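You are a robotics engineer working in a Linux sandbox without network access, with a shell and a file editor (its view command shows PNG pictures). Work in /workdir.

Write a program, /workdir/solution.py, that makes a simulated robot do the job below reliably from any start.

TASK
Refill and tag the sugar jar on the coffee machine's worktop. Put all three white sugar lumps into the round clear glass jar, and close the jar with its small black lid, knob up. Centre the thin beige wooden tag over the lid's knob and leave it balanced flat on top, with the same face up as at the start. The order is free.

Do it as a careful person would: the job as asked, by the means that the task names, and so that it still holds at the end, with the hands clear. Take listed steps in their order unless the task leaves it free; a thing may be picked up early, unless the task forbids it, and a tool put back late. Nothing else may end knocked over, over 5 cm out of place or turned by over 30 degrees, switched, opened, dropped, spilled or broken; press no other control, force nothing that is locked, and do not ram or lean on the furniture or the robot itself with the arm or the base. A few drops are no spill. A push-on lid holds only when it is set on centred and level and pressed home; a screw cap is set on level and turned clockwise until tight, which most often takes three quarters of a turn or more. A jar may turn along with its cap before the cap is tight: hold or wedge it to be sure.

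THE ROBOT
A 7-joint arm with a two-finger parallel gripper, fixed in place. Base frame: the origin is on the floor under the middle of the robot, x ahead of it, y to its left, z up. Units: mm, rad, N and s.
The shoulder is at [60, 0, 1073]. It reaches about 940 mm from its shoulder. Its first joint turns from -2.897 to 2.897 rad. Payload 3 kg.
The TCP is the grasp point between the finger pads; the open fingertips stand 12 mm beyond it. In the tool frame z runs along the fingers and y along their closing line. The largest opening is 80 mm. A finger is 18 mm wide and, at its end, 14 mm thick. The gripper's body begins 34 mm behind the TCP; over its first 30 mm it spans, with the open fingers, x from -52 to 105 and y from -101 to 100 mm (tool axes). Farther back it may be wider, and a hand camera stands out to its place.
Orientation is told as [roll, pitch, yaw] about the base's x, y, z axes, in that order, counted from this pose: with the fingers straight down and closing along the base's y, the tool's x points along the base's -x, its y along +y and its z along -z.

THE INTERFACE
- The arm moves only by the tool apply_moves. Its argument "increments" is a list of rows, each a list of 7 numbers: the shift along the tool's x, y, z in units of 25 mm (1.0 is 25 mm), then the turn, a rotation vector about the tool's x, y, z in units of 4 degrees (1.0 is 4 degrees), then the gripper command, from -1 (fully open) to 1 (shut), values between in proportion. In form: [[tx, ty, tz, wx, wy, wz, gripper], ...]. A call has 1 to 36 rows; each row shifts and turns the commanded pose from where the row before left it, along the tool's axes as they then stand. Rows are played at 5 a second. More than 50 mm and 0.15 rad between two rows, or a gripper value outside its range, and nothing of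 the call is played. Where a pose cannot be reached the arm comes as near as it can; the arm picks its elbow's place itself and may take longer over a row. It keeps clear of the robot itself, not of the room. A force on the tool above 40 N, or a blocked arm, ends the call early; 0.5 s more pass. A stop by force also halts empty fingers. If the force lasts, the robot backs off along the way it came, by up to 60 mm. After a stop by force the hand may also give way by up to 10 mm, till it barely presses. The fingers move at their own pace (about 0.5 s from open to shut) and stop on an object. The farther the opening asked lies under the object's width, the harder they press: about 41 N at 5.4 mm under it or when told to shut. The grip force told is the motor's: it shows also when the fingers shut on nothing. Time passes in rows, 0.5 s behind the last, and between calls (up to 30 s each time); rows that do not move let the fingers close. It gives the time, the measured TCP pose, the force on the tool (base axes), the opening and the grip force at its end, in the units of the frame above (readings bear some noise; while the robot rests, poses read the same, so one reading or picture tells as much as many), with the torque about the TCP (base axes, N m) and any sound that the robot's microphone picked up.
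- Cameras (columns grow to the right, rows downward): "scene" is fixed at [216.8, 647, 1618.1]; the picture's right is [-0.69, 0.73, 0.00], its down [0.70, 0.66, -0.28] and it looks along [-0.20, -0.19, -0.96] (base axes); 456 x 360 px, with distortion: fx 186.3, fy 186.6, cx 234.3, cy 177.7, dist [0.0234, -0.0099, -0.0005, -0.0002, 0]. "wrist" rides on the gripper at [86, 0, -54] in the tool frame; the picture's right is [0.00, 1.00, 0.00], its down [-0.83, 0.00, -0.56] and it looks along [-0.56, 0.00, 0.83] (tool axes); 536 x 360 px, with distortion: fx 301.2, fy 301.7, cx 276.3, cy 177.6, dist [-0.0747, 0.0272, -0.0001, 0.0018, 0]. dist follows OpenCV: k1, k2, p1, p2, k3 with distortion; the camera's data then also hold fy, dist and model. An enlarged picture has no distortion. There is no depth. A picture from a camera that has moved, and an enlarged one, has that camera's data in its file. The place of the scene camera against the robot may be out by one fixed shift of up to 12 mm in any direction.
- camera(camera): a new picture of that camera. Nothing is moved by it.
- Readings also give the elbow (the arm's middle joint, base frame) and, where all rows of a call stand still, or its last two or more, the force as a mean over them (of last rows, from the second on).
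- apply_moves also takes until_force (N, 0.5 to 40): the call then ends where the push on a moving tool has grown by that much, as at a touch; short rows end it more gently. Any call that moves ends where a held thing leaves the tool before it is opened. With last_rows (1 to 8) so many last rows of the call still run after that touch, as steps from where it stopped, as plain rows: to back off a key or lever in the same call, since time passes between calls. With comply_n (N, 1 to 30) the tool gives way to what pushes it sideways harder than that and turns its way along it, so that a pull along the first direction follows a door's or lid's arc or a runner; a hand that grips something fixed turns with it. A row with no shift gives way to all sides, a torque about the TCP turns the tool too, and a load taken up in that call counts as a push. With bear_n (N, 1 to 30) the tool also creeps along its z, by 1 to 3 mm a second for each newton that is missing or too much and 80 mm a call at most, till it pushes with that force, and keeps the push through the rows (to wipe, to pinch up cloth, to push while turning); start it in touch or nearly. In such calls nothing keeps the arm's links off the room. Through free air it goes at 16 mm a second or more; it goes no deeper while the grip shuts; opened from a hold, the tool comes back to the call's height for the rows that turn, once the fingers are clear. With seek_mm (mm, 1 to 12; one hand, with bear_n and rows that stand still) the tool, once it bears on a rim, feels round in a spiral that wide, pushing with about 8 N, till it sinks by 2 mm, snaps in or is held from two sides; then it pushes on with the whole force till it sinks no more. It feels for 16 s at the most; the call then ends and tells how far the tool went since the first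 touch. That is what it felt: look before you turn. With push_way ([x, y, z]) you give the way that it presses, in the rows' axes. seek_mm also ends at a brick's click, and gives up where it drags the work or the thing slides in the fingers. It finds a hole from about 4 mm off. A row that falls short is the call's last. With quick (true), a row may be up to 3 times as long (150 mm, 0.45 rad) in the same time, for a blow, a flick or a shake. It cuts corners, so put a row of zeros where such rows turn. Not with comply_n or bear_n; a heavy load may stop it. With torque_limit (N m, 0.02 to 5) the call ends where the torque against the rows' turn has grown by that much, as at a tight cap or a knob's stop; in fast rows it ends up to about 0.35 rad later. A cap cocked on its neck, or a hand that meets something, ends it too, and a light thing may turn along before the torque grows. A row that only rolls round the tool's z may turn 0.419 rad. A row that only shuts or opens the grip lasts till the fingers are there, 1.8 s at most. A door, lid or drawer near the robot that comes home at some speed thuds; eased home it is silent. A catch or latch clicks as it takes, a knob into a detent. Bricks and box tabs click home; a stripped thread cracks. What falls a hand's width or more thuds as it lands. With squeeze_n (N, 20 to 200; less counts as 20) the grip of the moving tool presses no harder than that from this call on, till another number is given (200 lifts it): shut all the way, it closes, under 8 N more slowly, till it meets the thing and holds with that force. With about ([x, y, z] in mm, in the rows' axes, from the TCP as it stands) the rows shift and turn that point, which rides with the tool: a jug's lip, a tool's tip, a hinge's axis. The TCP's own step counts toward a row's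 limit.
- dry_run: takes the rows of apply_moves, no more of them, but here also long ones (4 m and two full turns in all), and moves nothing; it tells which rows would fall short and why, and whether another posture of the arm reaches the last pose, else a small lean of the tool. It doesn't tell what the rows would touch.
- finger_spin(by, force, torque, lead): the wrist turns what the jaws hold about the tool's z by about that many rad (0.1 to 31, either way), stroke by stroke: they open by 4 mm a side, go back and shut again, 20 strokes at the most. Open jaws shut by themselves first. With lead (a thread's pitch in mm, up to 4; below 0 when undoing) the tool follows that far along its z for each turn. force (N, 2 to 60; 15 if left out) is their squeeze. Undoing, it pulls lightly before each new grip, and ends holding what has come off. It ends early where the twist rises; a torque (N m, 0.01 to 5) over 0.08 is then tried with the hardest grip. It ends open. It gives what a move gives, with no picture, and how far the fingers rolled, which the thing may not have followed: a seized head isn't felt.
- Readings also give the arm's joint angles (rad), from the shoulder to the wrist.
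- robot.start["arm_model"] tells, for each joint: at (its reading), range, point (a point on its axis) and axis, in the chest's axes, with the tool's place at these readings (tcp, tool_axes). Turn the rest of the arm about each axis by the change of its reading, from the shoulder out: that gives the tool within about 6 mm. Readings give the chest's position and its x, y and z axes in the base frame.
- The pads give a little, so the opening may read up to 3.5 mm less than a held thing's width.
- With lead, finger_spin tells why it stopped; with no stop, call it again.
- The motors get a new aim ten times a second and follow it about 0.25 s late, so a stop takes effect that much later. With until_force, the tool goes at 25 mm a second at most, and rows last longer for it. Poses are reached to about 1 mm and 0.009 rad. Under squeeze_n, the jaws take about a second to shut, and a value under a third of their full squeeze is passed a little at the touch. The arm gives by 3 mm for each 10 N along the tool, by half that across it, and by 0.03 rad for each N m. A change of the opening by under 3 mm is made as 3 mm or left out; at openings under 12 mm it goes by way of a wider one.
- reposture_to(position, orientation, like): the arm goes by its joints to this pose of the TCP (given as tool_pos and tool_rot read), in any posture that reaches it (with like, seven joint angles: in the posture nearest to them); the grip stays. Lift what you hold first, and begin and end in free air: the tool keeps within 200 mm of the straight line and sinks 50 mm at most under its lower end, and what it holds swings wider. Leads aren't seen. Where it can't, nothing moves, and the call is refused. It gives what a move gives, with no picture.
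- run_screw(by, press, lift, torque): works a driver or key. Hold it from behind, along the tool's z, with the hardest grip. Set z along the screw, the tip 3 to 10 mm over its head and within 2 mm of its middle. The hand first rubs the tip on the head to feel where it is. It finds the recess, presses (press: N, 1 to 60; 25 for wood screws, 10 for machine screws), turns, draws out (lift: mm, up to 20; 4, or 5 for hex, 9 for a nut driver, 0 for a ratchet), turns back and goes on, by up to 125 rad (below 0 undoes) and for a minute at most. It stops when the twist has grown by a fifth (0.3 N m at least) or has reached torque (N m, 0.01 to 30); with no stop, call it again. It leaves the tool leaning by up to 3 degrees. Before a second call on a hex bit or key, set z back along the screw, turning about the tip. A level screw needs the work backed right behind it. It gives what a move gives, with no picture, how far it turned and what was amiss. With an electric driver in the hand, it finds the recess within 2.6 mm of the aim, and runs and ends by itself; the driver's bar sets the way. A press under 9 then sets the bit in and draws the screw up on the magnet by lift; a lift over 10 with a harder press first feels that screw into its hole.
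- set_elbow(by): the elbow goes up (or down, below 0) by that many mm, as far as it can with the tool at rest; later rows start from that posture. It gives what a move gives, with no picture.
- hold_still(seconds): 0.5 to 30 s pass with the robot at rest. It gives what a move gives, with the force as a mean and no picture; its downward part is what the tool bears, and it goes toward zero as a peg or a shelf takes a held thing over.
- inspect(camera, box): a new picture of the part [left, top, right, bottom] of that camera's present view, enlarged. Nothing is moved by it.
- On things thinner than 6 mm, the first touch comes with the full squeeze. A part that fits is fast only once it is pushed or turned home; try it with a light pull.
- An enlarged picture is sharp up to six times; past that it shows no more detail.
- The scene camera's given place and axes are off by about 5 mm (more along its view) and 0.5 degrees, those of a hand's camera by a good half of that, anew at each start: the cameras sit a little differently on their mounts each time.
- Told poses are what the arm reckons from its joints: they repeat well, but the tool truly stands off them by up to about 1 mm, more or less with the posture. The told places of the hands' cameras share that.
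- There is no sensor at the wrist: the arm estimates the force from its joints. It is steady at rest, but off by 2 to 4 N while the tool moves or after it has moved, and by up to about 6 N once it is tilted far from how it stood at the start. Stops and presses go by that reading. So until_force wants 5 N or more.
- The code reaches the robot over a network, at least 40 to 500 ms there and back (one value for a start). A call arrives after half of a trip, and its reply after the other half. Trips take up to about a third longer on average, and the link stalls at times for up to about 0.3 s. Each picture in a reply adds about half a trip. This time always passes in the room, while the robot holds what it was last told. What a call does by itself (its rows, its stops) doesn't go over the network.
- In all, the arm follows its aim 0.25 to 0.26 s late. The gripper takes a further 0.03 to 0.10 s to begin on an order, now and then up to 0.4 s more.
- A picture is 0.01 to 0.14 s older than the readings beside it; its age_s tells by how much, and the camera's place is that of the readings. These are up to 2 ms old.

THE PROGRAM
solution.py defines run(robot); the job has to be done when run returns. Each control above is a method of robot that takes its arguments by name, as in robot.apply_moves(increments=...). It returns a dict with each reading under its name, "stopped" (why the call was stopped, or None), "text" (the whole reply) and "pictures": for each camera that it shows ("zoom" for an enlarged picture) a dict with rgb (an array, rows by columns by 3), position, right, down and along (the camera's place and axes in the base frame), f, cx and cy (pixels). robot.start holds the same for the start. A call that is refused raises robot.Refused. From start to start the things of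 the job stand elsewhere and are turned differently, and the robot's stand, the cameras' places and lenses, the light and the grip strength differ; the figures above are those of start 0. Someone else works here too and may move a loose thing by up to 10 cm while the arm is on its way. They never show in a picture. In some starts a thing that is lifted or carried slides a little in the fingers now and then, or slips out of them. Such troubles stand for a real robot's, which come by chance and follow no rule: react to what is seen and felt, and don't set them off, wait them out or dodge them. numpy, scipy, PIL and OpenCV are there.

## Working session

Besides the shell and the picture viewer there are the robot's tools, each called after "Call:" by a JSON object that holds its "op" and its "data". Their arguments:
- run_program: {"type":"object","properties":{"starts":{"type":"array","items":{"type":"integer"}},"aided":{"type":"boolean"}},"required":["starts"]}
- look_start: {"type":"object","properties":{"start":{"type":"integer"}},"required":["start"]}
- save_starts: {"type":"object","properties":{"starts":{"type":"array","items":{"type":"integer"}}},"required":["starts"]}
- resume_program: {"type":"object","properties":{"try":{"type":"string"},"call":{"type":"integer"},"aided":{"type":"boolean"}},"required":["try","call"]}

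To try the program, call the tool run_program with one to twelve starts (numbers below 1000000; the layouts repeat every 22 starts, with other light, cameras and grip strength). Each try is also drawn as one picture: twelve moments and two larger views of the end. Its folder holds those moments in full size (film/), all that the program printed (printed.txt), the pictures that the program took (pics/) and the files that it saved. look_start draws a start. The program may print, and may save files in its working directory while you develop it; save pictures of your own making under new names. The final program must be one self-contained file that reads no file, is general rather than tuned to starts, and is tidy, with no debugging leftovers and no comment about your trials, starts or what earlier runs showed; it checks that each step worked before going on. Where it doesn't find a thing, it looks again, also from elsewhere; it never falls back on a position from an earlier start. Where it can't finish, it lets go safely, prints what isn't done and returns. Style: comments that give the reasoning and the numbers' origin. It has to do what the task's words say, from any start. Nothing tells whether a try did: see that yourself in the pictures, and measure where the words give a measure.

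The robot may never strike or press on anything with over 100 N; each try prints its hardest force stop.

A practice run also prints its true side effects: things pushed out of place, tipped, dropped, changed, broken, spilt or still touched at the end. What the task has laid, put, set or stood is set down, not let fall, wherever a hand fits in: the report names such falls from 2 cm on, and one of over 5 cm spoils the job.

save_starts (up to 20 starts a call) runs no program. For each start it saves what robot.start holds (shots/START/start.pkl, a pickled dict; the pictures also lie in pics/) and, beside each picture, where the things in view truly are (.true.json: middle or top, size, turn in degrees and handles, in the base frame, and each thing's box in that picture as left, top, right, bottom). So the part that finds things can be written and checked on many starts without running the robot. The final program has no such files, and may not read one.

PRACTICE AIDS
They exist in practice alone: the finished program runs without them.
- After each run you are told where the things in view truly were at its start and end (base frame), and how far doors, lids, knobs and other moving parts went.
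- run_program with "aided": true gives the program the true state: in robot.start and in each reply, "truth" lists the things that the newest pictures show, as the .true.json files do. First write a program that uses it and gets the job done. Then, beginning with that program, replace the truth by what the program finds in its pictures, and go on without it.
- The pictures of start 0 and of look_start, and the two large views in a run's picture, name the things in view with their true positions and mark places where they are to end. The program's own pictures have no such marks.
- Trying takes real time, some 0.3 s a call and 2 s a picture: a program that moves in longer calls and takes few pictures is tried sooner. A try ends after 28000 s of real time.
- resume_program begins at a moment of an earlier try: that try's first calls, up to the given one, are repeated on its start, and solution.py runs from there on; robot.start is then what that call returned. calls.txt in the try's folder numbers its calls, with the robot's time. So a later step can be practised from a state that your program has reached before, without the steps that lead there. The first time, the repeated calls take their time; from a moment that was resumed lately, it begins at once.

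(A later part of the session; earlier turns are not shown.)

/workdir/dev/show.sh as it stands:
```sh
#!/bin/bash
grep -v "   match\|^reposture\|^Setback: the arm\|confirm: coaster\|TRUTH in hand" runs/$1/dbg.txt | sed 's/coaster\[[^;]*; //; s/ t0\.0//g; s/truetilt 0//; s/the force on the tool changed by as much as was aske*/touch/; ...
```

Call:
{"op": "run_program", "data": {"starts": [97,53,94,78,92,76,77,80,82,83,84,85], "aided": true}}

```text
start 97: the program ran to its end; ended at 787 s after 354 calls; force stops 0; side effects: none; picture: runs/031_start97/film.png
truly, at the start (base frame, mm): sugar lump middle [418.0, 407.0, 921.0], turned -74.0 degrees; sugar lump jar middle [332.0, 750.0, 962.0], turned -150.0 degrees; sugar lump middle [388.0, 446.0, 921.0], turned -21.0 degrees; sugar lump middle [610.0, 477.0, 921.0], turned -177.0 degrees; sugar jar lid middle [679.0, 382.0, 941.0], turned -45.0 degrees; wooden jar tag middle [565.0, 337.0, 917.0], turned 103.0 degrees
truly, at the end (base frame, mm): sugar lump middle [348.0, 773.0, 929.0], turned 48.0 degrees; sugar lump jar middle [332.0, 749.0, 962.0], turned -150.0 degrees; sugar lump middle [332.0, 746.0, 927.0], turned -41.0 degrees; sugar lump middle [343.0, 759.0, 929.0], turned 48.0 degrees; sugar jar lid middle [332.0, 750.0, 1022.0], turned -42.0 degrees; wooden jar tag middle [332.0, 750.0, 1042.0], turned -90.0 degrees; brew button middle [489.0, 588.0, 1114.0], slid to -0.0 (shut 0.0, open 3.0); brewer pod lid middle [546.0, 616.0, 1190.0], turned to -0.0 degrees (shut 0.0, open 85.0); brewer cup size dial middle [621.0, 581.0, 1119.0], turned to 0.0 degrees (shut 0.0, open 90.0); pod coffee brewer middle [608.0, 679.0, 1043.0], turned -45.0 degrees
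truly, parts that move: brew button slides from 0 (shut) to 3 (open) mm: -0 at the start, -0 to -0 on the way, -0 at the end; brewer pod lid turns from 0 (shut) to 85 (open) degrees: -0 at the start, -0 to -0 on the way, -0 at the end; brewer cup size dial turns from 0 (shut) to 90 (open) degrees: 0 at the start, 0 to 0 on the way, 0 at the end; coffee corner cupboard left door turns from 0 (shut) to 100 (open) degrees: 0 at the start, 0 to 0 on the way, 0 at the end
Setback: the arm stopped in row 17: the held thing left the tool; the commanded pose is no
Setback: the arm stopped in row 12: the held thing left the tool; the commanded pose is no
Setback: the hand's way is no longer clear.

start 53: the program ran to its end; ended at 494 s after 265 calls; force stops 0; side effects: none; picture: runs/031_start53/film.png
truly, at the start (base frame, mm): sugar lump middle [418.0, 407.0, 921.0], turned -74.0 degrees; sugar lump jar middle [332.0, 750.0, 962.0], turned -150.0 degrees; sugar lump middle [388.0, 446.0, 921.0], turned -21.0 degrees; sugar lump middle [610.0, 477.0, 921.0], turned -177.0 degrees; sugar jar lid middle [679.0, 382.0, 941.0], turned -45.0 degrees; wooden jar tag middle [565.0, 337.0, 917.0], turned 103.0 degrees; brew button middle [489.0, 588.0, 1114.0], slid to -0.0 (shut 0.0, open 3.0); brewer pod lid middle [546.0, 616.0, 1190.0], turned to -0.0 degrees (shut 0.0, open 85.0)
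truly, at the end (base frame, mm): sugar lump middle [309.0, 760.0, 929.0], turned 107.0 degrees; sugar lump jar middle [332.0, 749.0, 962.0], turned -151.0 degrees; sugar lump middle [312.0, 733.0, 929.0], turned -71.0 degrees; sugar lump middle [336.0, 754.0, 927.0], turned -134.0 degrees; sugar jar lid middle [332.0, 749.0, 1022.0], turned 8.0 degrees; wooden jar tag middle [334.0, 748.0, 1042.0], turned 86.0 degrees; brew button middle [489.0, 588.0, 1114.0], slid to -0.0 (shut 0.0, open 3.0); pod coffee brewer middle [608.0, 679.0, 1043.0], turned -45.0 degrees; brewer pod lid middle [546.0, 616.0, 1190.0], turned to -0.0 degrees (shut 0.0, open 85.0); brewer water tank middle [677.0, 748.0, 1033.0], turned -45.0 degrees; pod coffee brewer cord middle [662.0, 938.0, 951.0]
truly, parts that move: brew button slides from 0 (shut) to 3 (open) mm: -0 at the start, -0 to -0 on the way, -0 at the end; brewer pod lid turns from 0 (shut) to 85 (open) degrees: -0 at the start, -0 to -0 on the way, -0 at the end; brewer cup size dial turns from 0 (shut) to 90 (open) degrees: 0 at the start, 0 to 0 on the way, 0 at the end; range front left knob turns from 0 (shut) to 270 (open) degrees: 0 at the start, 0 to 0 on the way, 0 at the end; coffee corner cupboard right door turns from 0 (shut) to 100 (open) degrees: 0 at the start, 0 to 0 on the way, 0 at the end
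Setback: the lid met nothing to stand on.

start 94: the program ran to its end; ended at 606 s after 294 calls; force stops 0; side effects: none; picture: runs/031_start94/film.png
truly, at the start (base frame, mm): sugar lump middle [360.0, 315.0, 921.0], turned -40.0 degrees; sugar lump jar middle [621.0, 441.0, 962.0], turned 27.0 degrees; sugar lump middle [681.0, 385.0, 921.0], turned -135.0 degrees; sugar lump middle [519.0, 252.0, 921.0], turned -81.0 degrees; sugar jar lid middle [856.0, 64.0, 941.0], turned -45.0 degrees; wooden jar tag middle [687.0, 141.0, 917.0], turned -21.0 degrees
truly, at the end (base frame, mm): sugar lump middle [631.0, 462.0, 929.0], turned 52.0 degrees; sugar lump jar middle [614.0, 445.0, 962.0], turned 19.0 degrees; sugar lump middle [590.0, 453.0, 927.0], turned -57.0 degrees; sugar lump middle [612.0, 444.0, 927.0], turned -118.0 degrees; sugar jar lid middle [615.0, 445.0, 1022.0], turned -90.0 degrees; wooden jar tag middle [614.0, 444.0, 1042.0], turned -22.0 degrees; pod coffee brewer middle [785.0, 361.0, 1043.0], turned -45.0 degrees; brewer pod lid middle [722.0, 299.0, 1190.0], turned to -0.0 degrees (shut 0.0, open 85.0); brewer water tank middle [854.0, 430.0, 1033.0], turned -45.0 degrees; pod coffee brewer cord middle [839.0, 621.0, 951.0]; pod coffee brewer plug middle [857.0, 674.0, 1085.0], turned -45.0 degrees
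truly, parts that move: brew button slides from 0 (shut) to 3 (open) mm: -0 at the start, -0 to -0 on the way, -0 at the end; brewer pod lid turns from 0 (shut) to 85 (open) degrees: -0 at the start, -0 to -0 on the way, -0 at the end; brewer cup size dial turns from 0 (shut) to 90 (open) degrees: 0 at the start, 0 to 0 on the way, 0 at the end; coffee corner cupboard left door turns from 0 (shut) to 100 (open) degrees: 0 at the start, 0 to 0 on the way, 0 at the end; coffee corner cupboard right door turns from 0 (shut) to 100 (open) degrees: 0 at the start, 0 to 0 on the way, 0 at the end

start 78: the program ran to its end; ended at 439 s after 248 calls; force stops 0; side effects: none; picture: runs/031_start78/film.png
truly, at the start (base frame, mm): sugar lump middle [351.0, 623.0, 921.0], turned -31.0 degrees; sugar lump jar middle [212.0, 578.0, 962.0], turned -58.0 degrees; sugar lump middle [426.0, 335.0, 921.0], turned -37.0 degrees; sugar jar lid middle [643.0, 346.0, 941.0], turned -45.0 degrees; wooden jar tag middle [546.0, 417.0, 917.0], turned -174.0 degrees
truly, at the end (base frame, mm): sugar lump middle [213.0, 582.0, 927.0], turned 50.0 degrees; sugar lump jar middle [212.0, 579.0, 962.0], turned -59.0 degrees; sugar lump middle [223.0, 596.0, 927.0], turned -42.0 degrees; sugar lump middle [208.0, 564.0, 929.0], turned -61.0 degrees; sugar jar lid middle [213.0, 579.0, 1022.0], turned -45.0 degrees; wooden jar tag middle [213.0, 579.0, 1042.0], turned -135.0 degrees; brew button middle [453.0, 552.0, 1114.0], slid to -0.0 (shut 0.0, open 3.0); brewer pod lid middle [510.0, 581.0, 1190.0], turned to -0.0 degrees (shut 0.0, open 85.0); brewer cup size dial middle [585.0, 546.0, 1119.0], turned to 0.0 degrees (shut 0.0, open 90.0); pod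 coffee brewer middle [573.0, 643.0, 1043.0], turned -45.0 degrees
truly, parts that move: brew button slides from 0 (shut) to 3 (open) mm: -0 at the start, -0 to -0 on the way, -0 at the end; brewer pod lid turns from 0 (shut) to 85 (open) degrees: -0 at the start, -0 to -0 on the way, -0 at the end; brewer cup size dial turns from 0 (shut) to 90 (open) degrees: 0 at the start, 0 to 0 on the way, 0 at the end; coffee corner cupboard right door turns from 0 (shut) to 100 (open) degrees: 0 at the start, 0 to 0 on the way, 0 at the end; range front left knob turns from 0 (shut) to 270 (open) degrees: 0 at the start, 0 to 0 on the way, 0 at the end; range back left knob turns from 0 (shut) to 270 (open) degrees: 0 at the start, 0 to 0 on the way, 0 at the end

start 92: the program ran to its end; ended at 409 s after 214 calls; force stops 0; side effects: none; picture: runs/031_start92/film.png
truly, at the start (base frame, mm): sugar lump middle [582.0, 497.0, 921.0], turned -12.0 degrees; sugar lump jar middle [269.0, 595.0, 962.0], turned -173.0 degrees; sugar lump middle [426.0, 651.0, 921.0], turned 39.0 degrees; sugar lump middle [487.0, 424.0, 921.0], turned -154.0 degrees; sugar jar lid middle [679.0, 382.0, 941.0], turned -45.0 degrees; wooden jar tag middle [593.0, 322.0, 917.0], turned -27.0 degrees; brew button middle [489.0, 588.0, 1114.0], slid to -0.0 (shut 0.0, open 3.0); brewer pod lid middle [546.0, 617.0, 1190.0], turned to -0.0 degrees (shut 0.0, open 85.0)
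truly, at the end (base frame, mm): sugar lump middle [261.0, 576.0, 929.0], turned 132.0 degrees; sugar lump jar middle [269.0, 595.0, 962.0], turned -174.0 degrees; sugar lump middle [280.0, 609.0, 927.0], turned 118.0 degrees; sugar lump middle [246.0, 590.0, 927.0], turned 93.0 degrees; sugar jar lid middle [270.0, 595.0, 1022.0], turned -45.0 degrees; wooden jar tag middle [269.0, 595.0, 1042.0], turned -135.0 degrees; brew button middle [489.0, 588.0, 1114.0], slid to -0.0 (shut 0.0, open 3.0); brewer pod lid middle [546.0, 617.0, 1190.0], turned to -0.0 degrees (shut 0.0, open 85.0); brewer cup size dial middle [620.0, 582.0, 1119.0], turned to 0.0 degrees (shut 0.0, open 90.0); pod coffee brewer middle [608.0, 679.0, 1043.0], turned -45.0 degrees
truly, parts that move: brew button slides from 0 (shut) to 3 (open) mm: -0 at the start, -0 to -0 on the way, -0 at the end; brewer pod lid turns from 0 (shut) to 85 (open) degrees: -0 at the start, -0 to -0 on the way, -0 at the end; brewer cup size dial turns from 0 (shut) to 90 (open) degrees: 0 at the start, 0 to 0 on the way, 0 at the end

start 76: the program ran to its end; ended at 519 s after 255 calls; force stops 0; side effects: none; picture: runs/031_start76/film.png
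truly, at the start (base frame, mm): sugar lump middle [373.0, 758.0, 921.0], turned 82.0 degrees; sugar lump jar middle [303.0, 622.0, 962.0], turned 174.0 degrees; sugar lump middle [405.0, 552.0, 921.0], turned -29.0 degrees; sugar lump middle [437.0, 450.0, 921.0], turned 68.0 degrees; sugar jar lid middle [679.0, 382.0, 941.0], turned -45.0 degrees; wooden jar tag middle [540.0, 316.0, 917.0], turned 125.0 degrees; brew button middle [489.0, 588.0, 1114.0], slid to -0.0 (shut 0.0, open 3.0)
truly, at the end (base frame, mm): sugar lump middle [295.0, 607.0, 927.0], turned 106.0 degrees; sugar lump jar middle [304.0, 621.0, 962.0], turned 175.0 degrees; sugar lump middle [308.0, 625.0, 927.0], turned -141.0 degrees; sugar lump middle [314.0, 606.0, 929.0], turned 123.0 degrees; sugar jar lid middle [305.0, 621.0, 1022.0], turned -50.0 degrees; wooden jar tag middle [305.0, 621.0, 1042.0], turned 45.0 degrees; brew button middle [489.0, 588.0, 1114.0], slid to -0.0 (shut 0.0, open 3.0); brewer pod lid middle [546.0, 616.0, 1190.0], turned to -0.0 degrees (shut 0.0, open 85.0); brewer cup size dial middle [621.0, 581.0, 1119.0], turned to 0.0 degrees (shut 0.0, open 90.0); pod coffee brewer middle [608.0, 679.0, 1043.0], turned -45.0 degrees
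truly, parts that move: brew button slides from 0 (shut) to 3 (open) mm: -0 at the start, -0 to -0 on the way, -0 at the end; brewer pod lid turns from 0 (shut) to 85 (open) degrees: -0 at the start, -0 to -0 on the way, -0 at the end; brewer cup size dial turns from 0 (shut) to 90 (open) degrees: 0 at the start, 0 to 0 on the way, 0 at the end; coffee corner cupboard left door turns from 0 (shut) to 100 (open) degrees: 0 at the start, 0 to 0 on the way, 0 at the end; range back left knob turns from 0 (shut) to 270 (open) degrees: 0 at the start, 0 to 0 on the way, 0 at the end; coffee corner cupboard right door turns from 0 (shut) to 100 (open) degrees: 0 at the start, 0 to 0 on the way, 0 at the end
Setback: the lump is no longer where it was.
Setback: the arm stopped in row 8: the held thing left the tool; the commanded pose is now

start 77: the program ran to its end; ended at 421 s after 225 calls; force stops 0; side effects: none; picture: runs/031_start77/film.png
truly, at the start (base frame, mm): sugar lump middle [156.0, 595.0, 921.0], turned 103.0 degrees; sugar lump jar middle [360.0, 448.0, 962.0], turned 97.0 degrees; sugar lump middle [419.0, 670.0, 921.0], turned -136.0 degrees; sugar lump middle [231.0, 526.0, 921.0], turned 33.0 degrees; sugar jar lid middle [643.0, 346.0, 941.0], turned -45.0 degrees; wooden jar tag middle [513.0, 295.0, 917.0], turned -92.0 degrees
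truly, at the end (base frame, mm): sugar lump jar middle [360.0, 448.0, 962.0], turned 95.0 degrees; sugar lump middle [354.0, 445.0, 927.0], turned 40.0 degrees; sugar jar lid middle [360.0, 448.0, 1022.0], turned -45.0 degrees; wooden jar tag middle [360.0, 448.0, 1042.0], turned -135.0 degrees; brew button middle [453.0, 552.0, 1114.0], slid to -0.0 (shut 0.0, open 3.0); brewer pod lid middle [510.0, 581.0, 1190.0], turned to -0.0 degrees (shut 0.0, open 85.0); brewer cup size dial middle [585.0, 546.0, 1119.0], turned to 0.0 degrees (shut 0.0, open 90.0); pod coffee brewer middle [573.0, 643.0, 1043.0], turned -45.0 degrees
truly, parts that move: brewer pod lid turns from 0 (shut) to 85 (open) degrees: -0 at the start, -0 to -0 on the way, -0 at the end; brew button slides from 0 (shut) to 3 (open) mm: -0 at the start, -0 to -0 on the way, -0 at the end; brewer cup size dial turns from 0 (shut) to 90 (open) degrees: 0 at the start, 0 to 0 on the way, 0 at the end; coffee corner cupboard left door turns from 0 (shut) to 100 (open) degrees: 0 at the start, 0 to 0 on the way, 0 at the end

start 80: the program ran to its end; ended at 459 s after 217 calls; force stops 0; side effects: none; picture: runs/031_start80/film.png
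truly, at the start (base frame, mm): sugar lump middle [183.0, 541.0, 921.0], turned 99.0 degrees; sugar lump jar middle [131.0, 616.0, 962.0], turned 21.0 degrees; sugar lump middle [247.0, 430.0, 921.0], turned 173.0 degrees; sugar lump middle [489.0, 258.0, 921.0], turned 141.0 degrees; sugar jar lid middle [573.0, 346.0, 941.0], turned -45.0 degrees; wooden jar tag middle [421.0, 374.0, 917.0], turned 164.0 degrees
truly, at the end (base frame, mm): sugar lump middle [154.0, 605.0, 927.0], turned 142.0 degrees; sugar lump jar middle [131.0, 616.0, 962.0], turned 21.0 degrees; sugar lump middle [137.0, 608.0, 927.0], turned 152.0 degrees; sugar lump middle [120.0, 598.0, 927.0], turned 150.0 degrees; sugar jar lid middle [131.0, 615.0, 1022.0], turned -45.0 degrees; wooden jar tag middle [130.0, 615.0, 1042.0], turned 44.0 degrees; brew button middle [383.0, 552.0, 1114.0], slid to -0.0 (shut 0.0, open 3.0); brewer pod lid middle [440.0, 581.0, 1190.0], turned to -0.0 degrees (shut 0.0, open 85.0); brewer cup size dial middle [515.0, 546.0, 1119.0], turned to 0.0 degrees (shut 0.0, open 90.0); pod coffee brewer middle [502.0, 643.0, 1043.0], turned -45.0 degrees
truly, parts that move: brew button slides from 0 (shut) to 3 (open) mm: -0 at the start, -0 to -0 on the way, -0 at the end; brewer pod lid turns from 0 (shut) to 85 (open) degrees: -0 at the start, -0 to -0 on the way, -0 at the end; brewer cup size dial turns from 0 (shut) to 90 (open) degrees: 0 at the start, 0 to 0 on the way, 0 at the end; coffee corner cupboard left door turns from 0 (shut) to 100 (open) degrees: 0 at the start, 0 to 0 on the way, 0 at the end; coffee corner cupboard right door turns from 0 (shut) to 100 (open) degrees: 0 at the start, 0 to 0 on the way, 0 at the end

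start 82: the program ran to its end; ended at 510 s after 242 calls; force stops 0; side effects: none; picture: runs/031_start82/film.png
truly, at the start (base frame, mm): sugar lump middle [344.0, 475.0, 921.0], turned -86.0 degrees; sugar lump jar middle [334.0, 664.0, 962.0], turned -12.0 degrees; sugar lump middle [519.0, 307.0, 921.0], turned -45.0 degrees; sugar lump middle [639.0, 240.0, 921.0], turned -168.0 degrees; sugar jar lid middle [714.0, 346.0, 941.0], turned -45.0 degrees; wooden jar tag middle [578.0, 285.0, 917.0], turned -145.0 degrees; brew button middle [524.0, 552.0, 1114.0], slid to -0.0 (shut 0.0, open 3.0)
truly, at the end (base frame, mm): sugar lump middle [338.0, 662.0, 927.0], turned -45.0 degrees; sugar lump jar middle [335.0, 664.0, 962.0], turned -12.0 degrees; sugar lump middle [329.0, 688.0, 929.0], turned -22.0 degrees; sugar lump middle [321.0, 651.0, 927.0], turned -113.0 degrees; sugar jar lid middle [335.0, 664.0, 1022.0], turned -39.0 degrees; wooden jar tag middle [334.0, 663.0, 1042.0], turned 45.0 degrees; brew button middle [524.0, 552.0, 1114.0], slid to -0.0 (shut 0.0, open 3.0); brewer pod lid middle [581.0, 581.0, 1190.0], turned to -0.0 degrees (shut 0.0, open 85.0); brewer cup size dial middle [656.0, 546.0, 1119.0], turned to 0.0 degrees (shut 0.0, open 90.0); pod coffee brewer middle [643.0, 643.0, 1043.0], turned -45.0 degrees
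truly, parts that move: brew button slides from 0 (shut) to 3 (open) mm: -0 at the start, -0 to -0 on the way, -0 at the end; brewer pod lid turns from 0 (shut) to 85 (open) degrees: -0 at the start, -0 to -0 on the way, -0 at the end; brewer cup size dial turns from 0 (shut) to 90 (open) degrees: 0 at the start, 0 to 0 on the way, 0 at the end; coffee corner cupboard left door turns from 0 (shut) to 100 (open) degrees: 0 at the start, 0 to 0 on the way, 0 at the end; coffee corner cupboard right door turns from 0 (shut) to 100 (open) degrees: 0 at the start, 0 to 0 on the way, 0 at the end

start 83: the program ran to its end; ended at 394 s after 231 calls; force stops 0; side effects: none; picture: runs/031_start83/film.png
truly, at the start (base frame, mm): sugar lump middle [400.0, 455.0, 921.0], turned -47.0 degrees; sugar lump jar middle [219.0, 619.0, 962.0], turned 64.0 degrees; sugar lump middle [445.0, 323.0, 921.0], turned -151.0 degrees; sugar jar lid middle [643.0, 346.0, 941.0], turned -45.0 degrees; wooden jar tag middle [546.0, 407.0, 917.0], turned -144.0 degrees
truly, at the end (base frame, mm): sugar lump middle [198.0, 617.0, 927.0], turned -133.0 degrees; sugar lump jar middle [220.0, 619.0, 962.0], turned 63.0 degrees; sugar lump middle [226.0, 623.0, 929.0], turned 133.0 degrees; sugar lump middle [245.0, 622.0, 927.0], turned -9.0 degrees; sugar jar lid middle [220.0, 619.0, 1022.0], turned -45.0 degrees; wooden jar tag middle [219.0, 618.0, 1042.0], turned -136.0 degrees; brew button middle [453.0, 552.0, 1114.0], slid to -0.0 (shut 0.0, open 3.0); brewer pod lid middle [510.0, 581.0, 1190.0], turned to -0.0 degrees (shut 0.0, open 85.0); brewer cup size dial middle [585.0, 546.0, 1119.0], turned to 0.0 degrees (shut 0.0, open 90.0); pod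 coffee brewer middle [573.0, 643.0, 1043.0], turned -45.0 degrees
truly, parts that move: brewer pod lid turns from 0 (shut) to 85 (open) degrees: -0 at the start, -0 to -0 on the way, -0 at the end; brewer cup size dial turns from 0 (shut) to 90 (open) degrees: 0 at the start, 0 to 0 on the way, 0 at the end; brew button slides from 0 (shut) to 3 (open) mm: -0 at the start, -0 to -0 on the way, -0 at the end; coffee corner cupboard right door turns from 0 (shut) to 100 (open) degrees: 0 at the start, 0 to 0 on the way, 0 at the end; range front left knob turns from 0 (shut) to 270 (open) degrees: 0 at the start, 0 to 0 on the way, 0 at the end; range back left knob turns from 0 (shut) to 270 (open) degrees: 0 at the start, 0 to 0 on the way, 0 at the end

start 84: the program ran to its end; ended at 391 s after 217 calls; force stops 0; side effects: none; picture: runs/031_start84/film.png
truly, at the start (base frame, mm): sugar lump middle [441.0, 327.0, 921.0], turned 104.0 degrees; sugar lump jar middle [267.0, 611.0, 962.0], turned 98.0 degrees; sugar lump middle [313.0, 469.0, 921.0], turned 36.0 degrees; sugar lump middle [409.0, 344.0, 921.0], turned 119.0 degrees; sugar jar lid middle [643.0, 346.0, 941.0], turned -45.0 degrees; wooden jar tag middle [417.0, 430.0, 917.0], turned -48.0 degrees; brew button middle [453.0, 552.0, 1114.0], slid to -0.0 (shut 0.0, open 3.0); brewer pod lid middle [510.0, 581.0, 1190.0], turned to -0.0 degrees (shut 0.0, open 85.0); brewer cup size dial middle [585.0, 546.0, 1119.0], turned to 0.0 degrees (shut 0.0, open 90.0)
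truly, at the end (base frame, mm): sugar lump middle [248.0, 627.0, 929.0], turned -7.0 degrees; sugar lump jar middle [268.0, 611.0, 962.0], turned 97.0 degrees; sugar lump middle [268.0, 608.0, 927.0], turned -48.0 degrees; sugar lump middle [258.0, 590.0, 929.0], turned -7.0 degrees; sugar jar lid middle [268.0, 612.0, 1022.0], turned -45.0 degrees; wooden jar tag middle [268.0, 611.0, 1042.0], turned -135.0 degrees; brew button middle [453.0, 552.0, 1114.0], slid to -0.0 (shut 0.0, open 3.0); brewer pod lid middle [510.0, 581.0, 1190.0], turned to -0.0 degrees (shut 0.0, open 85.0); brewer cup size dial middle [585.0, 546.0, 1119.0], turned to 0.0 degrees (shut 0.0, open 90.0); pod coffee brewer middle [573.0, 643.0, 1043.0], turned -45.0 degrees
truly, parts that move: brew button slides from 0 (shut) to 3 (open) mm: -0 at the start, -0 to -0 on the way, -0 at the end; brewer pod lid turns from 0 (shut) to 85 (open) degrees: -0 at the start, -0 to -0 on the way, -0 at the end; brewer cup size dial turns from 0 (shut) to 90 (open) degrees: 0 at the start, 0 to 0 on the way, 0 at the end; coffee corner cupboard left door turns from 0 (shut) to 100 (open) degrees: 0 at the start, 0 to 0 on the way, 0 at the end; coffee corner cupboard right door turns from 0 (shut) to 100 (open) degrees: 0 at the start, 0 to 0 on the way, 0 at the end; range front left knob turns from 0 (shut) to 270 (open) degrees: 0 at the start, 0 to 0 on the way, 0 at the end; range back left knob turns from 0 (shut) to 270 (open) degrees: 0 at the start, 0 to 0 on the way, 0 at the end

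start 85: the program ran to its end; ended at 601 s after 340 calls; force stops 0; side effects: none; picture: runs/031_start85/film.png
truly, at the start (base frame, mm): sugar lump middle [389.0, 421.0, 921.0], turned -136.0 degrees; sugar lump jar middle [322.0, 708.0, 962.0], turned -93.0 degrees; sugar lump middle [396.0, 496.0, 921.0], turned -33.0 degrees; sugar lump middle [298.0, 482.0, 921.0], turned -50.0 degrees; sugar jar lid middle [643.0, 346.0, 941.0], turned -45.0 degrees; wooden jar tag middle [485.0, 389.0, 917.0], turned -7.0 degrees
truly, at the end (base frame, mm): sugar lump middle [306.0, 689.0, 929.0], turned 17.0 degrees; sugar lump jar middle [322.0, 708.0, 962.0], turned -92.0 degrees; sugar lump middle [322.0, 704.0, 927.0], turned -49.0 degrees; sugar lump middle [309.0, 725.0, 927.0], turned 16.0 degrees; sugar jar lid middle [322.0, 708.0, 1022.0], turned -45.0 degrees; wooden jar tag middle [321.0, 707.0, 1042.0], turned 45.0 degrees; pod coffee brewer middle [573.0, 643.0, 1043.0], turned -45.0 degrees; brewer pod lid middle [510.0, 581.0, 1190.0], turned to -0.0 degrees (shut 0.0, open 85.0); brewer water tank middle [642.0, 713.0, 1033.0], turned -45.0 degrees; pod coffee brewer cord middle [627.0, 903.0, 951.0]; pod coffee brewer plug middle [645.0, 956.0, 1085.0], turned -45.0 degrees
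truly, parts that move: brew button slides from 0 (shut) to 3 (open) mm: -0 at the start, -0 to -0 on the way, -0 at the end; brewer pod lid turns from 0 (shut) to 85 (open) degrees: -0 at the start, -0 to -0 on the way, -0 at the end; brewer cup size dial turns from 0 (shut) to 90 (open) degrees: 0 at the start, 0 to 0 on the way, 0 at the end; coffee corner cupboard left door turns from 0 (shut) to 100 (open) degrees: 0 at the start, 0 to 0 on the way, 0 at the end; range back left knob turns from 0 (shut) to 270 (open) degrees: 0 at the start, 0 to 0 on the way, 0 at the end
Setback: the tag is no longer where it was.
Setback: the arm stopped in row 15: the held thing left the tool; the commanded pose is no
```

```bash
cd /workdir; grep -c "take: lump" runs/031_*/dbg.txt | tr '\n' ' '; echo; grep "TRUTH new place: lump" runs/031_start77/dbg.txt; grep "take_stock" runs/031_start77/dbg.txt | tail -1 | cut -c1-250; echo ==== 53; grep -n -B12 -A14 "met nothing" runs/031_start53/dbg.txt | cut -c1-200
```

```text
runs/031_start53/dbg.txt:3 runs/031_start76/dbg.txt:3 runs/031_start77/dbg.txt:3 runs/031_start78/dbg.txt:3 runs/031_start80/dbg.txt:3 runs/031_start82/dbg.txt:3 runs/031_start83/dbg.txt:3 runs/031_start84/dbg.txt:3 runs/031_start85/dbg.txt:3 runs/031_start92/dbg.txt:3 runs/031_start94/dbg.txt:3 runs/031_start97/dbg.txt:3 
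  TRUTH new place: lump [ -11.8 -131.3    5.5] tilt 0 (look 13)
  TRUTH new place: lump [  -9.7 -112.2    5.5] tilt 90 (look 18)
  TRUTH new place: lump [ -11.8 -135.5    5.5] tilt 0 (look 18)
  TRUTH new place: lump [   3.  -112.2    5.5] tilt 90 (look 22)
  TRUTH new place: lump [ -13.2 -108.6    5.5] tilt 90 (look 22)
[129|24|241s] take_stock: jar[ -12.4 -128.4    0. ] y-0 t0.0 s1.00; lid[260.1  -0.5   8. ] y45 t0.0 s1.35; coaster[260.    0.7  -0. ] y0 t0.0 s0.89; tag[ 204.3 -128.5    0. ] y133 t0.0 s1.00
==== 53
36-[118|19|221s] approach: [260.2  -0.6  41.2] [ 0.  -8.6  0. ] open 36 q3 -0.21
37-[120|20|222s] confirm: lid[260.5   0.7   8. ] y45 t0.0 s1.55 err[-1.3 -0.8  0. ] truetilt 0
38-[126|21|231s] confirm: lid[260.4  -1.3   8. ] y45 t0.0 s1.38 err[-2.8 -2.1  0. ] truetilt 0
39-[133|21|244s] take: lid w 17.5
40-[135|21|256s] approach: [-244.6   12.8  122.1] [ 0.  -8.8  0. ] open 36 q3 0.02
41-  TRUTH in hand: lid [ 0.4 -0.4 34. ] tilt 0 w 17.5 (look 22)
42-   match [-2.1  0.   0.4] [ 0.  1. -0.] 0.52
43-[137|22|257s] measure_held: [ 3.8  0.  32.9] tilt 8.8 s0.00 err[-2.7 -2.3  0.6] truetilt 0
44-[137|22|257s] measure_jar: True jar[-244.2   14.1    0. ] y0 t0.0 s1.00 err[-0.5 -0.4  0. ] truetilt 0
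45-  TRUTH in hand: lid [ 1.  -0.3 33.3] tilt 0 w 17.5 (look 23)
46-   match [-2.1 -0.   0.4] [0.  0.9 0. ] 0.54
47-[143|23|264s] measure_held: [ 3.8  0.  32.9] tilt 8.8 s0.00 err[-2.2 -1.8  0. ] truetilt 0
48:Setback: the lid met nothing to stand on.
49-[147|23|278s] approach: [   0.  -121.3   33.1] [ 0.  -8.8  0. ] open 31.5 q3 -0.03
50-  TRUTH in hand: lid [ 0.6 -0.5 34.3] tilt 0 w 17.1 (look 24)
51-  [154] stop: stopped in row 34: the force on the tool changed by as much as was ask [408.1, 480.0, 949.1] w 17.1 []
52-[156|24|300s] put_down: 
53-  TRUTH new place: lid [   0.2 -116.7   -0. ] tilt 0 (look 25)
54-[165|27|312s] take_stock: jar[-244.6   13.9    0. ] y-0 t0.0 s1.00; lid[  -0.2 -117.7    0. ] y45 t0.0 s1.61; coaster[259.9   1.5  -0. ] y0 t0.0 s0.84; tag[ 211.8 -110.7    0. ] y148 t0.0 s1.00
55-[167|27|323s] approach: [  -0.2 -118.9   33.2] [ 0.  -8.6  0. ] open 36 q3 0.04
56-[169|28|324s] confirm: lid[   0.2 -117.     0. ] y45 t0.0 s1.56 err[-0.2 -0.2  0. ] truetilt 0
57-[175|29|332s] confirm: lid[   0.3 -117.6    0. ] y45 t0.0 s1.08 err[-0.6 -0.6  0. ] truetilt 0
58-[182|29|345s] take: lid w 17.1
59-[183|29|351s] approach: [-244.4   13.6  122.4] [45.  -8.6  0.2] open 36 q3 0.22
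60-  TRUTH in hand: lid [ 4.2 -0.1 32.6] tilt 0 w 17.1 (look 30)
61-   match [-0.5 -0.   0.5] [0.  0.9 0. ] 0.51
62-[185|30|353s] measure_held: [ 4.7  0.  33. ] tilt 8.6 s0.00 err[-0.1 -0.5 -0.5] truetilt 0
```

```bash
cd /workdir; dev/show.sh 031_start97 '30,110p' 180; echo; grep "set_on_jar" runs/031_*/dbg.txt | sed 's/.*start//; s/.dbg.txt:.*set_on_jar//' | tr '\n' ' '
```

```text
[134|27|289s] take_stock: jar[-245.4 15.2 0. ] y0 s0.99; lid[260. -0.5 8. ] y45 s1.47; tag[ 211.8 -111.6 0. ] y148 s1.00
[136|27|302s] approach: [260. -1.7 41.2] [ 0. -8.6 0. ] open 36 q3 -0.23
[138|28|304s] confirm: lid[259.8 -0.2 8. ] y45 s1.51 err[-0.4 -1.2 1. ] 
[144|29|314s] confirm: lid[260. 0.1 8. ] y45 s1.31 err[ 0. -1.1 1. ] 
[151|29|329s] take: lid w 17.1
 [152] stop: stopped in row 17: the held thing left the tool[449.7, 480.1, 1068.8] w 0.0 ['heard: thud']
 TRUTH new place: lid [ 52.4 -95.5 -1. ] tilt 0 (look 30)
[162|32|351s] take_stock: jar[-245.4 15. 0. ] y0 s0.99; lid[ 52.4 -95.4 0. ] y45 s1.64; tag[ 211.8 -111.7 0. ] y148 s1.00
[164|32|362s] approach: [ 52.4 -96.6 33.2] [ 0. -8.6 0. ] open 36 q3 0.03
[166|33|363s] confirm: lid[ 52. -95.4 0. ] y45 s1.49 err[-0.2 0.4 1. ] 
[172|34|374s] confirm: lid[ 51.9 -94.8 0. ] y45 s1.01 err[0.1 0.9 1. ] 
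[179|34|390s] take: lid w 17.1
[180|34|397s] approach: [-245.5 14.6 122. ] [ 0. -8.6 0.2] open 36 q3 0.05
[182|35|398s] measure_held: [ 4.5 0. 32.7] tilt 8.6 s0.00 err[ 0.8 -0.3 1.8] truetilt 1
[182|35|398s] measure_jar: True jar[-245.2 13.7 0. ] y0 s1.00 err[0.9 0.3 1. ] 
[188|36|407s] measure_held: [ 4.5 0. 32.7] tilt 8.6 s0.00 err[ 0.9 -0.3 1.2] 
 [189] stop: stopped in row 24: touch [332.9, 749.2, 1038.0] w 17.1 []
[189|36|414s] set_on_jar: -0.0
 TRUTH new place: lid [-245.7 12.8 88. ] tilt 0 (look 37)
[194|37|422s] measure_jar: True lid[-245.1 13.8 89. ] y45 s0.77 err[1.2 0.2 1. ] 
[196|37|430s] approach: [ 211.8 -111.7 12. ] [57.9 0. 0. ] open 62 q3 -0.06
[198|38|432s] confirm: tag[ 211.3 -111.5 0. ] y148 s1.00 err[ 0.5 -0. 1. ] 
[204|39|443s] confirm: tag[ 211. -111.3 0. ] y148 s1.00 err[0.5 0.3 1. ] 
 [213] stop: stopped in row 13: touch [566.8, 336.8, 928.1] w 62.1 []
[215|39|464s] take: tag w 47.1
[216|39|469s] approach: [242. -41.9 20.1] [156.7 -0.1 0.1] open 62 q3 0.12
[218|40|470s] measure_held: [-0.7 -0. 11.7] tilt 0.5 s0.00 err[ 0.7 -0.1 1.4] 
 [219] stop: stopped in row 12: the held thing left the tool[637.3, 364.3, 947.1] w 35.1 []
 TRUTH new place: tag [239.6 -48.8 7. ] tilt 0 (look 41)
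[230|43|501s] take_stock: jar[-245.2 14.8 0. ] y45 s0.00; lid[-245.2 14.8 89. ] y45 s0.80; tag[240.5 -49.4 9.2] y67 t0.9 s1.00
[233|43|518s] approach: [236.6 -58.4 14.4] [156.6 -8.6 0. ] open 56 q3 0.23
[235|44|519s] confirm: tag[240.5 -48.7 9.2] y67 t0.9 s1.00 err[ 0.6 -0.6 2.2] 
[241|45|531s] confirm: tag[240.2 -49.2 9.2] y67 t0.9 s0.60 err[ 0.1 -0.7 2.2] 
[252|45|553s] take: tag w 47.4
[254|45|568s] approach: [-245.2 24. 129.3] [ 0. -9.3 0. ] open 62 q3 0.34
[256|46|569s] measure_held: [11. 0. 6.8] tilt 1.6 s0.00 err[1.1 0.2 7.3] truetilt 8
[256|46|569s] measure_jar: True lid[-244.8 13.8 89. ] y45 s0.97 err[1.3 0.1 1. ] 
Setback: the hand's way is no longer clear.
[258|46|578s] approach: [ -0. -109.2 7.1] [ 0. -1.6 0. ] open 61.4 q3 0.37
 [265] stop: stopped in row 30: touch [418.5, 488.8, 928.3] w 47.4 []
[267|47|604s] put_down: 
 TRUTH new place: tag [ -0.5 -120.5 -1. ] tilt 0 (look 48)
[276|50|619s] take_stock: jar[-245.1 14.9 -0. ] y45 s0.00; lid[-245.1 14.9 89. ] y45 s0.86; tag[ 0.2 -120. 0. ] y90 s1.00
[278|50|628s] approach: [ 0.2 -120. 12. ] [-0.5 0. 0. ] open 62 q3 0.41
[280|51|630s] confirm: tag[ -0.3 -119.7 0. ] y90 s1.00 err[0.7 0.4 1. ] 
[286|52|641s] confirm: tag[ 0. -119.4 0. ] y90 s1.00 err[1.1 0.4 1. ] 
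 [295] stop: stopped in row 13: touch [410.7, 481.5, 928.1] w 61.5 []
[297|52|662s] take: tag w 47.1
[298|52|667s] approach: [217.8 -19.2 20.1] [114.9 -0.1 0. ] open 62 q3 0.59
[300|53|668s] measure_held: [ 0.5 -0. 11.1] tilt 0.3 s0.00 err[ 1.7 -0.5 2.2] 
 [305] stop: stopped in row 15: touch [635.9, 397.6, 936.3] w 47.1 []
[309|53|694s] approach: [204.3 -25.3 13.2] [114.8 8.6 0. ] open 56 q3 0.59
 TRUTH new place: tag [216.9 -19.2 7. ] tilt 0 (look 54)
[311|54|696s] confirm: tag[217.9 -19.4 8. ] y-155 s1.00 err[ 0.5 -0.9 1. ] 
[317|55|707s] confirm: tag[217.7 -19.2 8. ] y-155 s1.00 err[ 0.6 -0.6 1. ] 
 [326] stop: stopped in row 14: touch [621.3, 402.3, 929.5] w 56.1 []
[328|55|730s] take: tag w 47.4
[330|55|742s] approach: [-234.5 4.2 130.5] [-135. 8.8 0. ] open 62 q3 0.82
[332|56|744s] measure_held: [14.3 0. 8.1] tilt 8.8 s0.00 err[ 1.1 -0.9 0.7] 
[338|57|752s] measure_jar: True lid[-244.6 14.8 89. ] y45 s0.97 err[2.2 0.6 1. ] 
[344|58|761s] measure_held: [14.3 0. 7.8] tilt 8.8 s0.00 err[0.7 0.2 1.4] 
 [345] stop: stopped in row 19: touch [333.9, 733.8, 1046.6] w 47.4 []
[345|58|766s] set_on_jar: 0.1
 TRUTH new place: tag [-246.4 13.5 124. ] tilt 0 (look 59)
[350|59|774s] confirm: tag[-244.7 14.3 125. ] y-45 s0.73 err[ 1.7 -0.7 1. ] 
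[354|60|786s] confirm: tag[-245. 14.5 125. ] y-45 s1.00 err[ 1.7 -0.4 1. ] 
cpu 51.424647604
END 

53: -0.3 53: -0.3 76: 1.8 76: 0.1 77: -0.1 77: 0.4 78: 0.0 78: 0.1 80: 0.1 80: 0.5 82: 1.1 82: -0.2 83: -0.0 83: 0.6 84: 0.1 84: -0.3 85: 0.0 85: -0.6 92: -0.6 92: 0.2 94: -0.3 94: -0.4 97: -0.0 97: 0.1 
```

View /workdir/runs/031_start77/film.png

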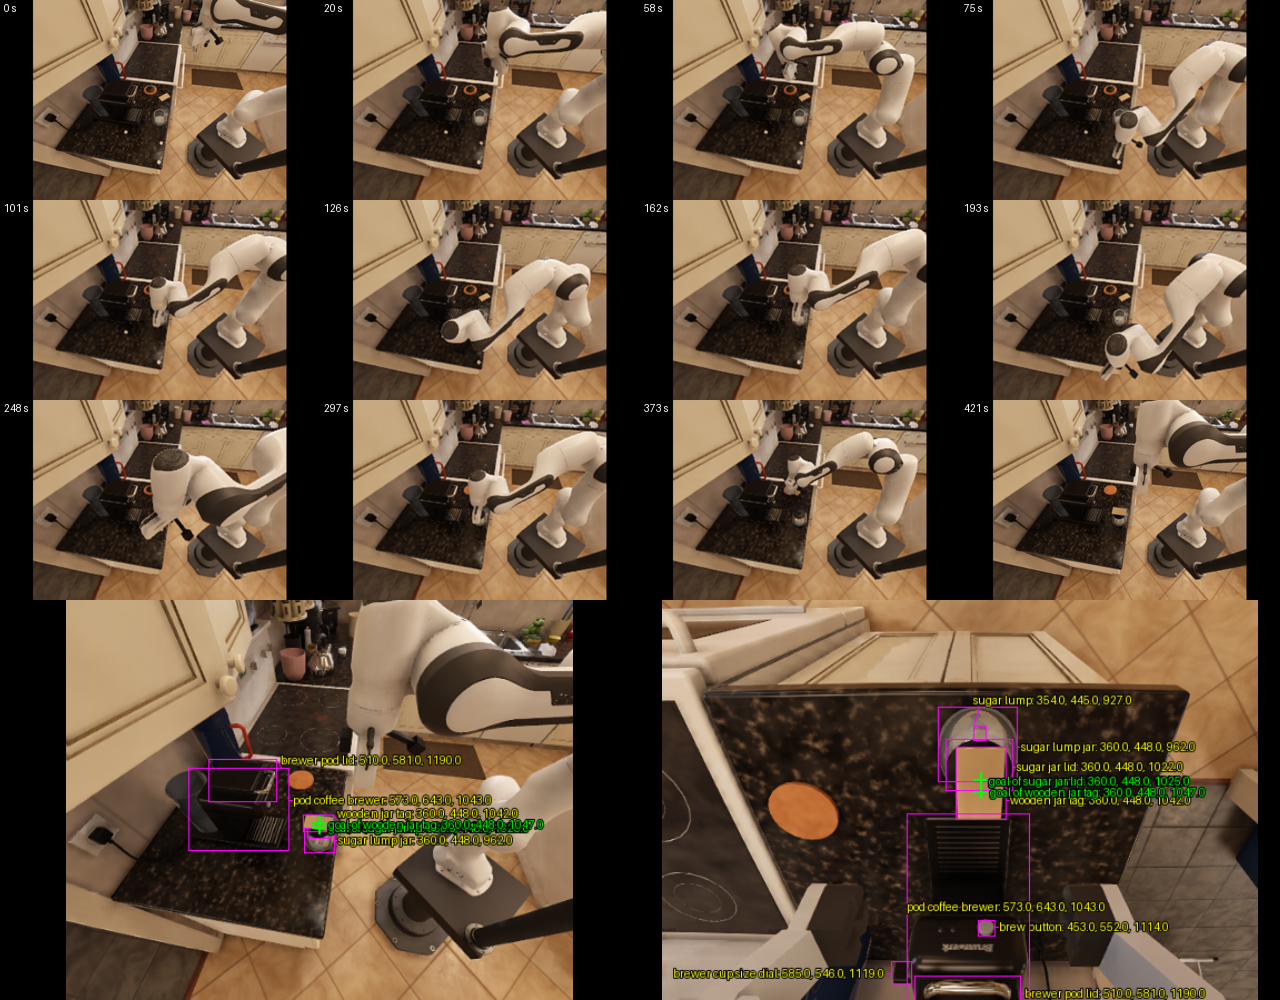

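```bash
cd /workdir && awk 'length>100' src/*.py | head; wc -l src/*.py; cat mk.sh; ls runs | tail -5
```

```text
   49 src/a_head.py
  196 src/b_geom.py
  187 src/c_plan.py
   88 src/d_arm.py
  512 src/e_see.py
  848 src/f_job.py
 1880 total
#!/bin/bash
cd /workdir; if [ "$1" = final ]; then cat src/*.py > solution.py; else cat src/*.py dev/aid.py > solution.py; fi; python3 -m py_compile solution.py
031_start84
031_start85
031_start92
031_start94
031_start97
```

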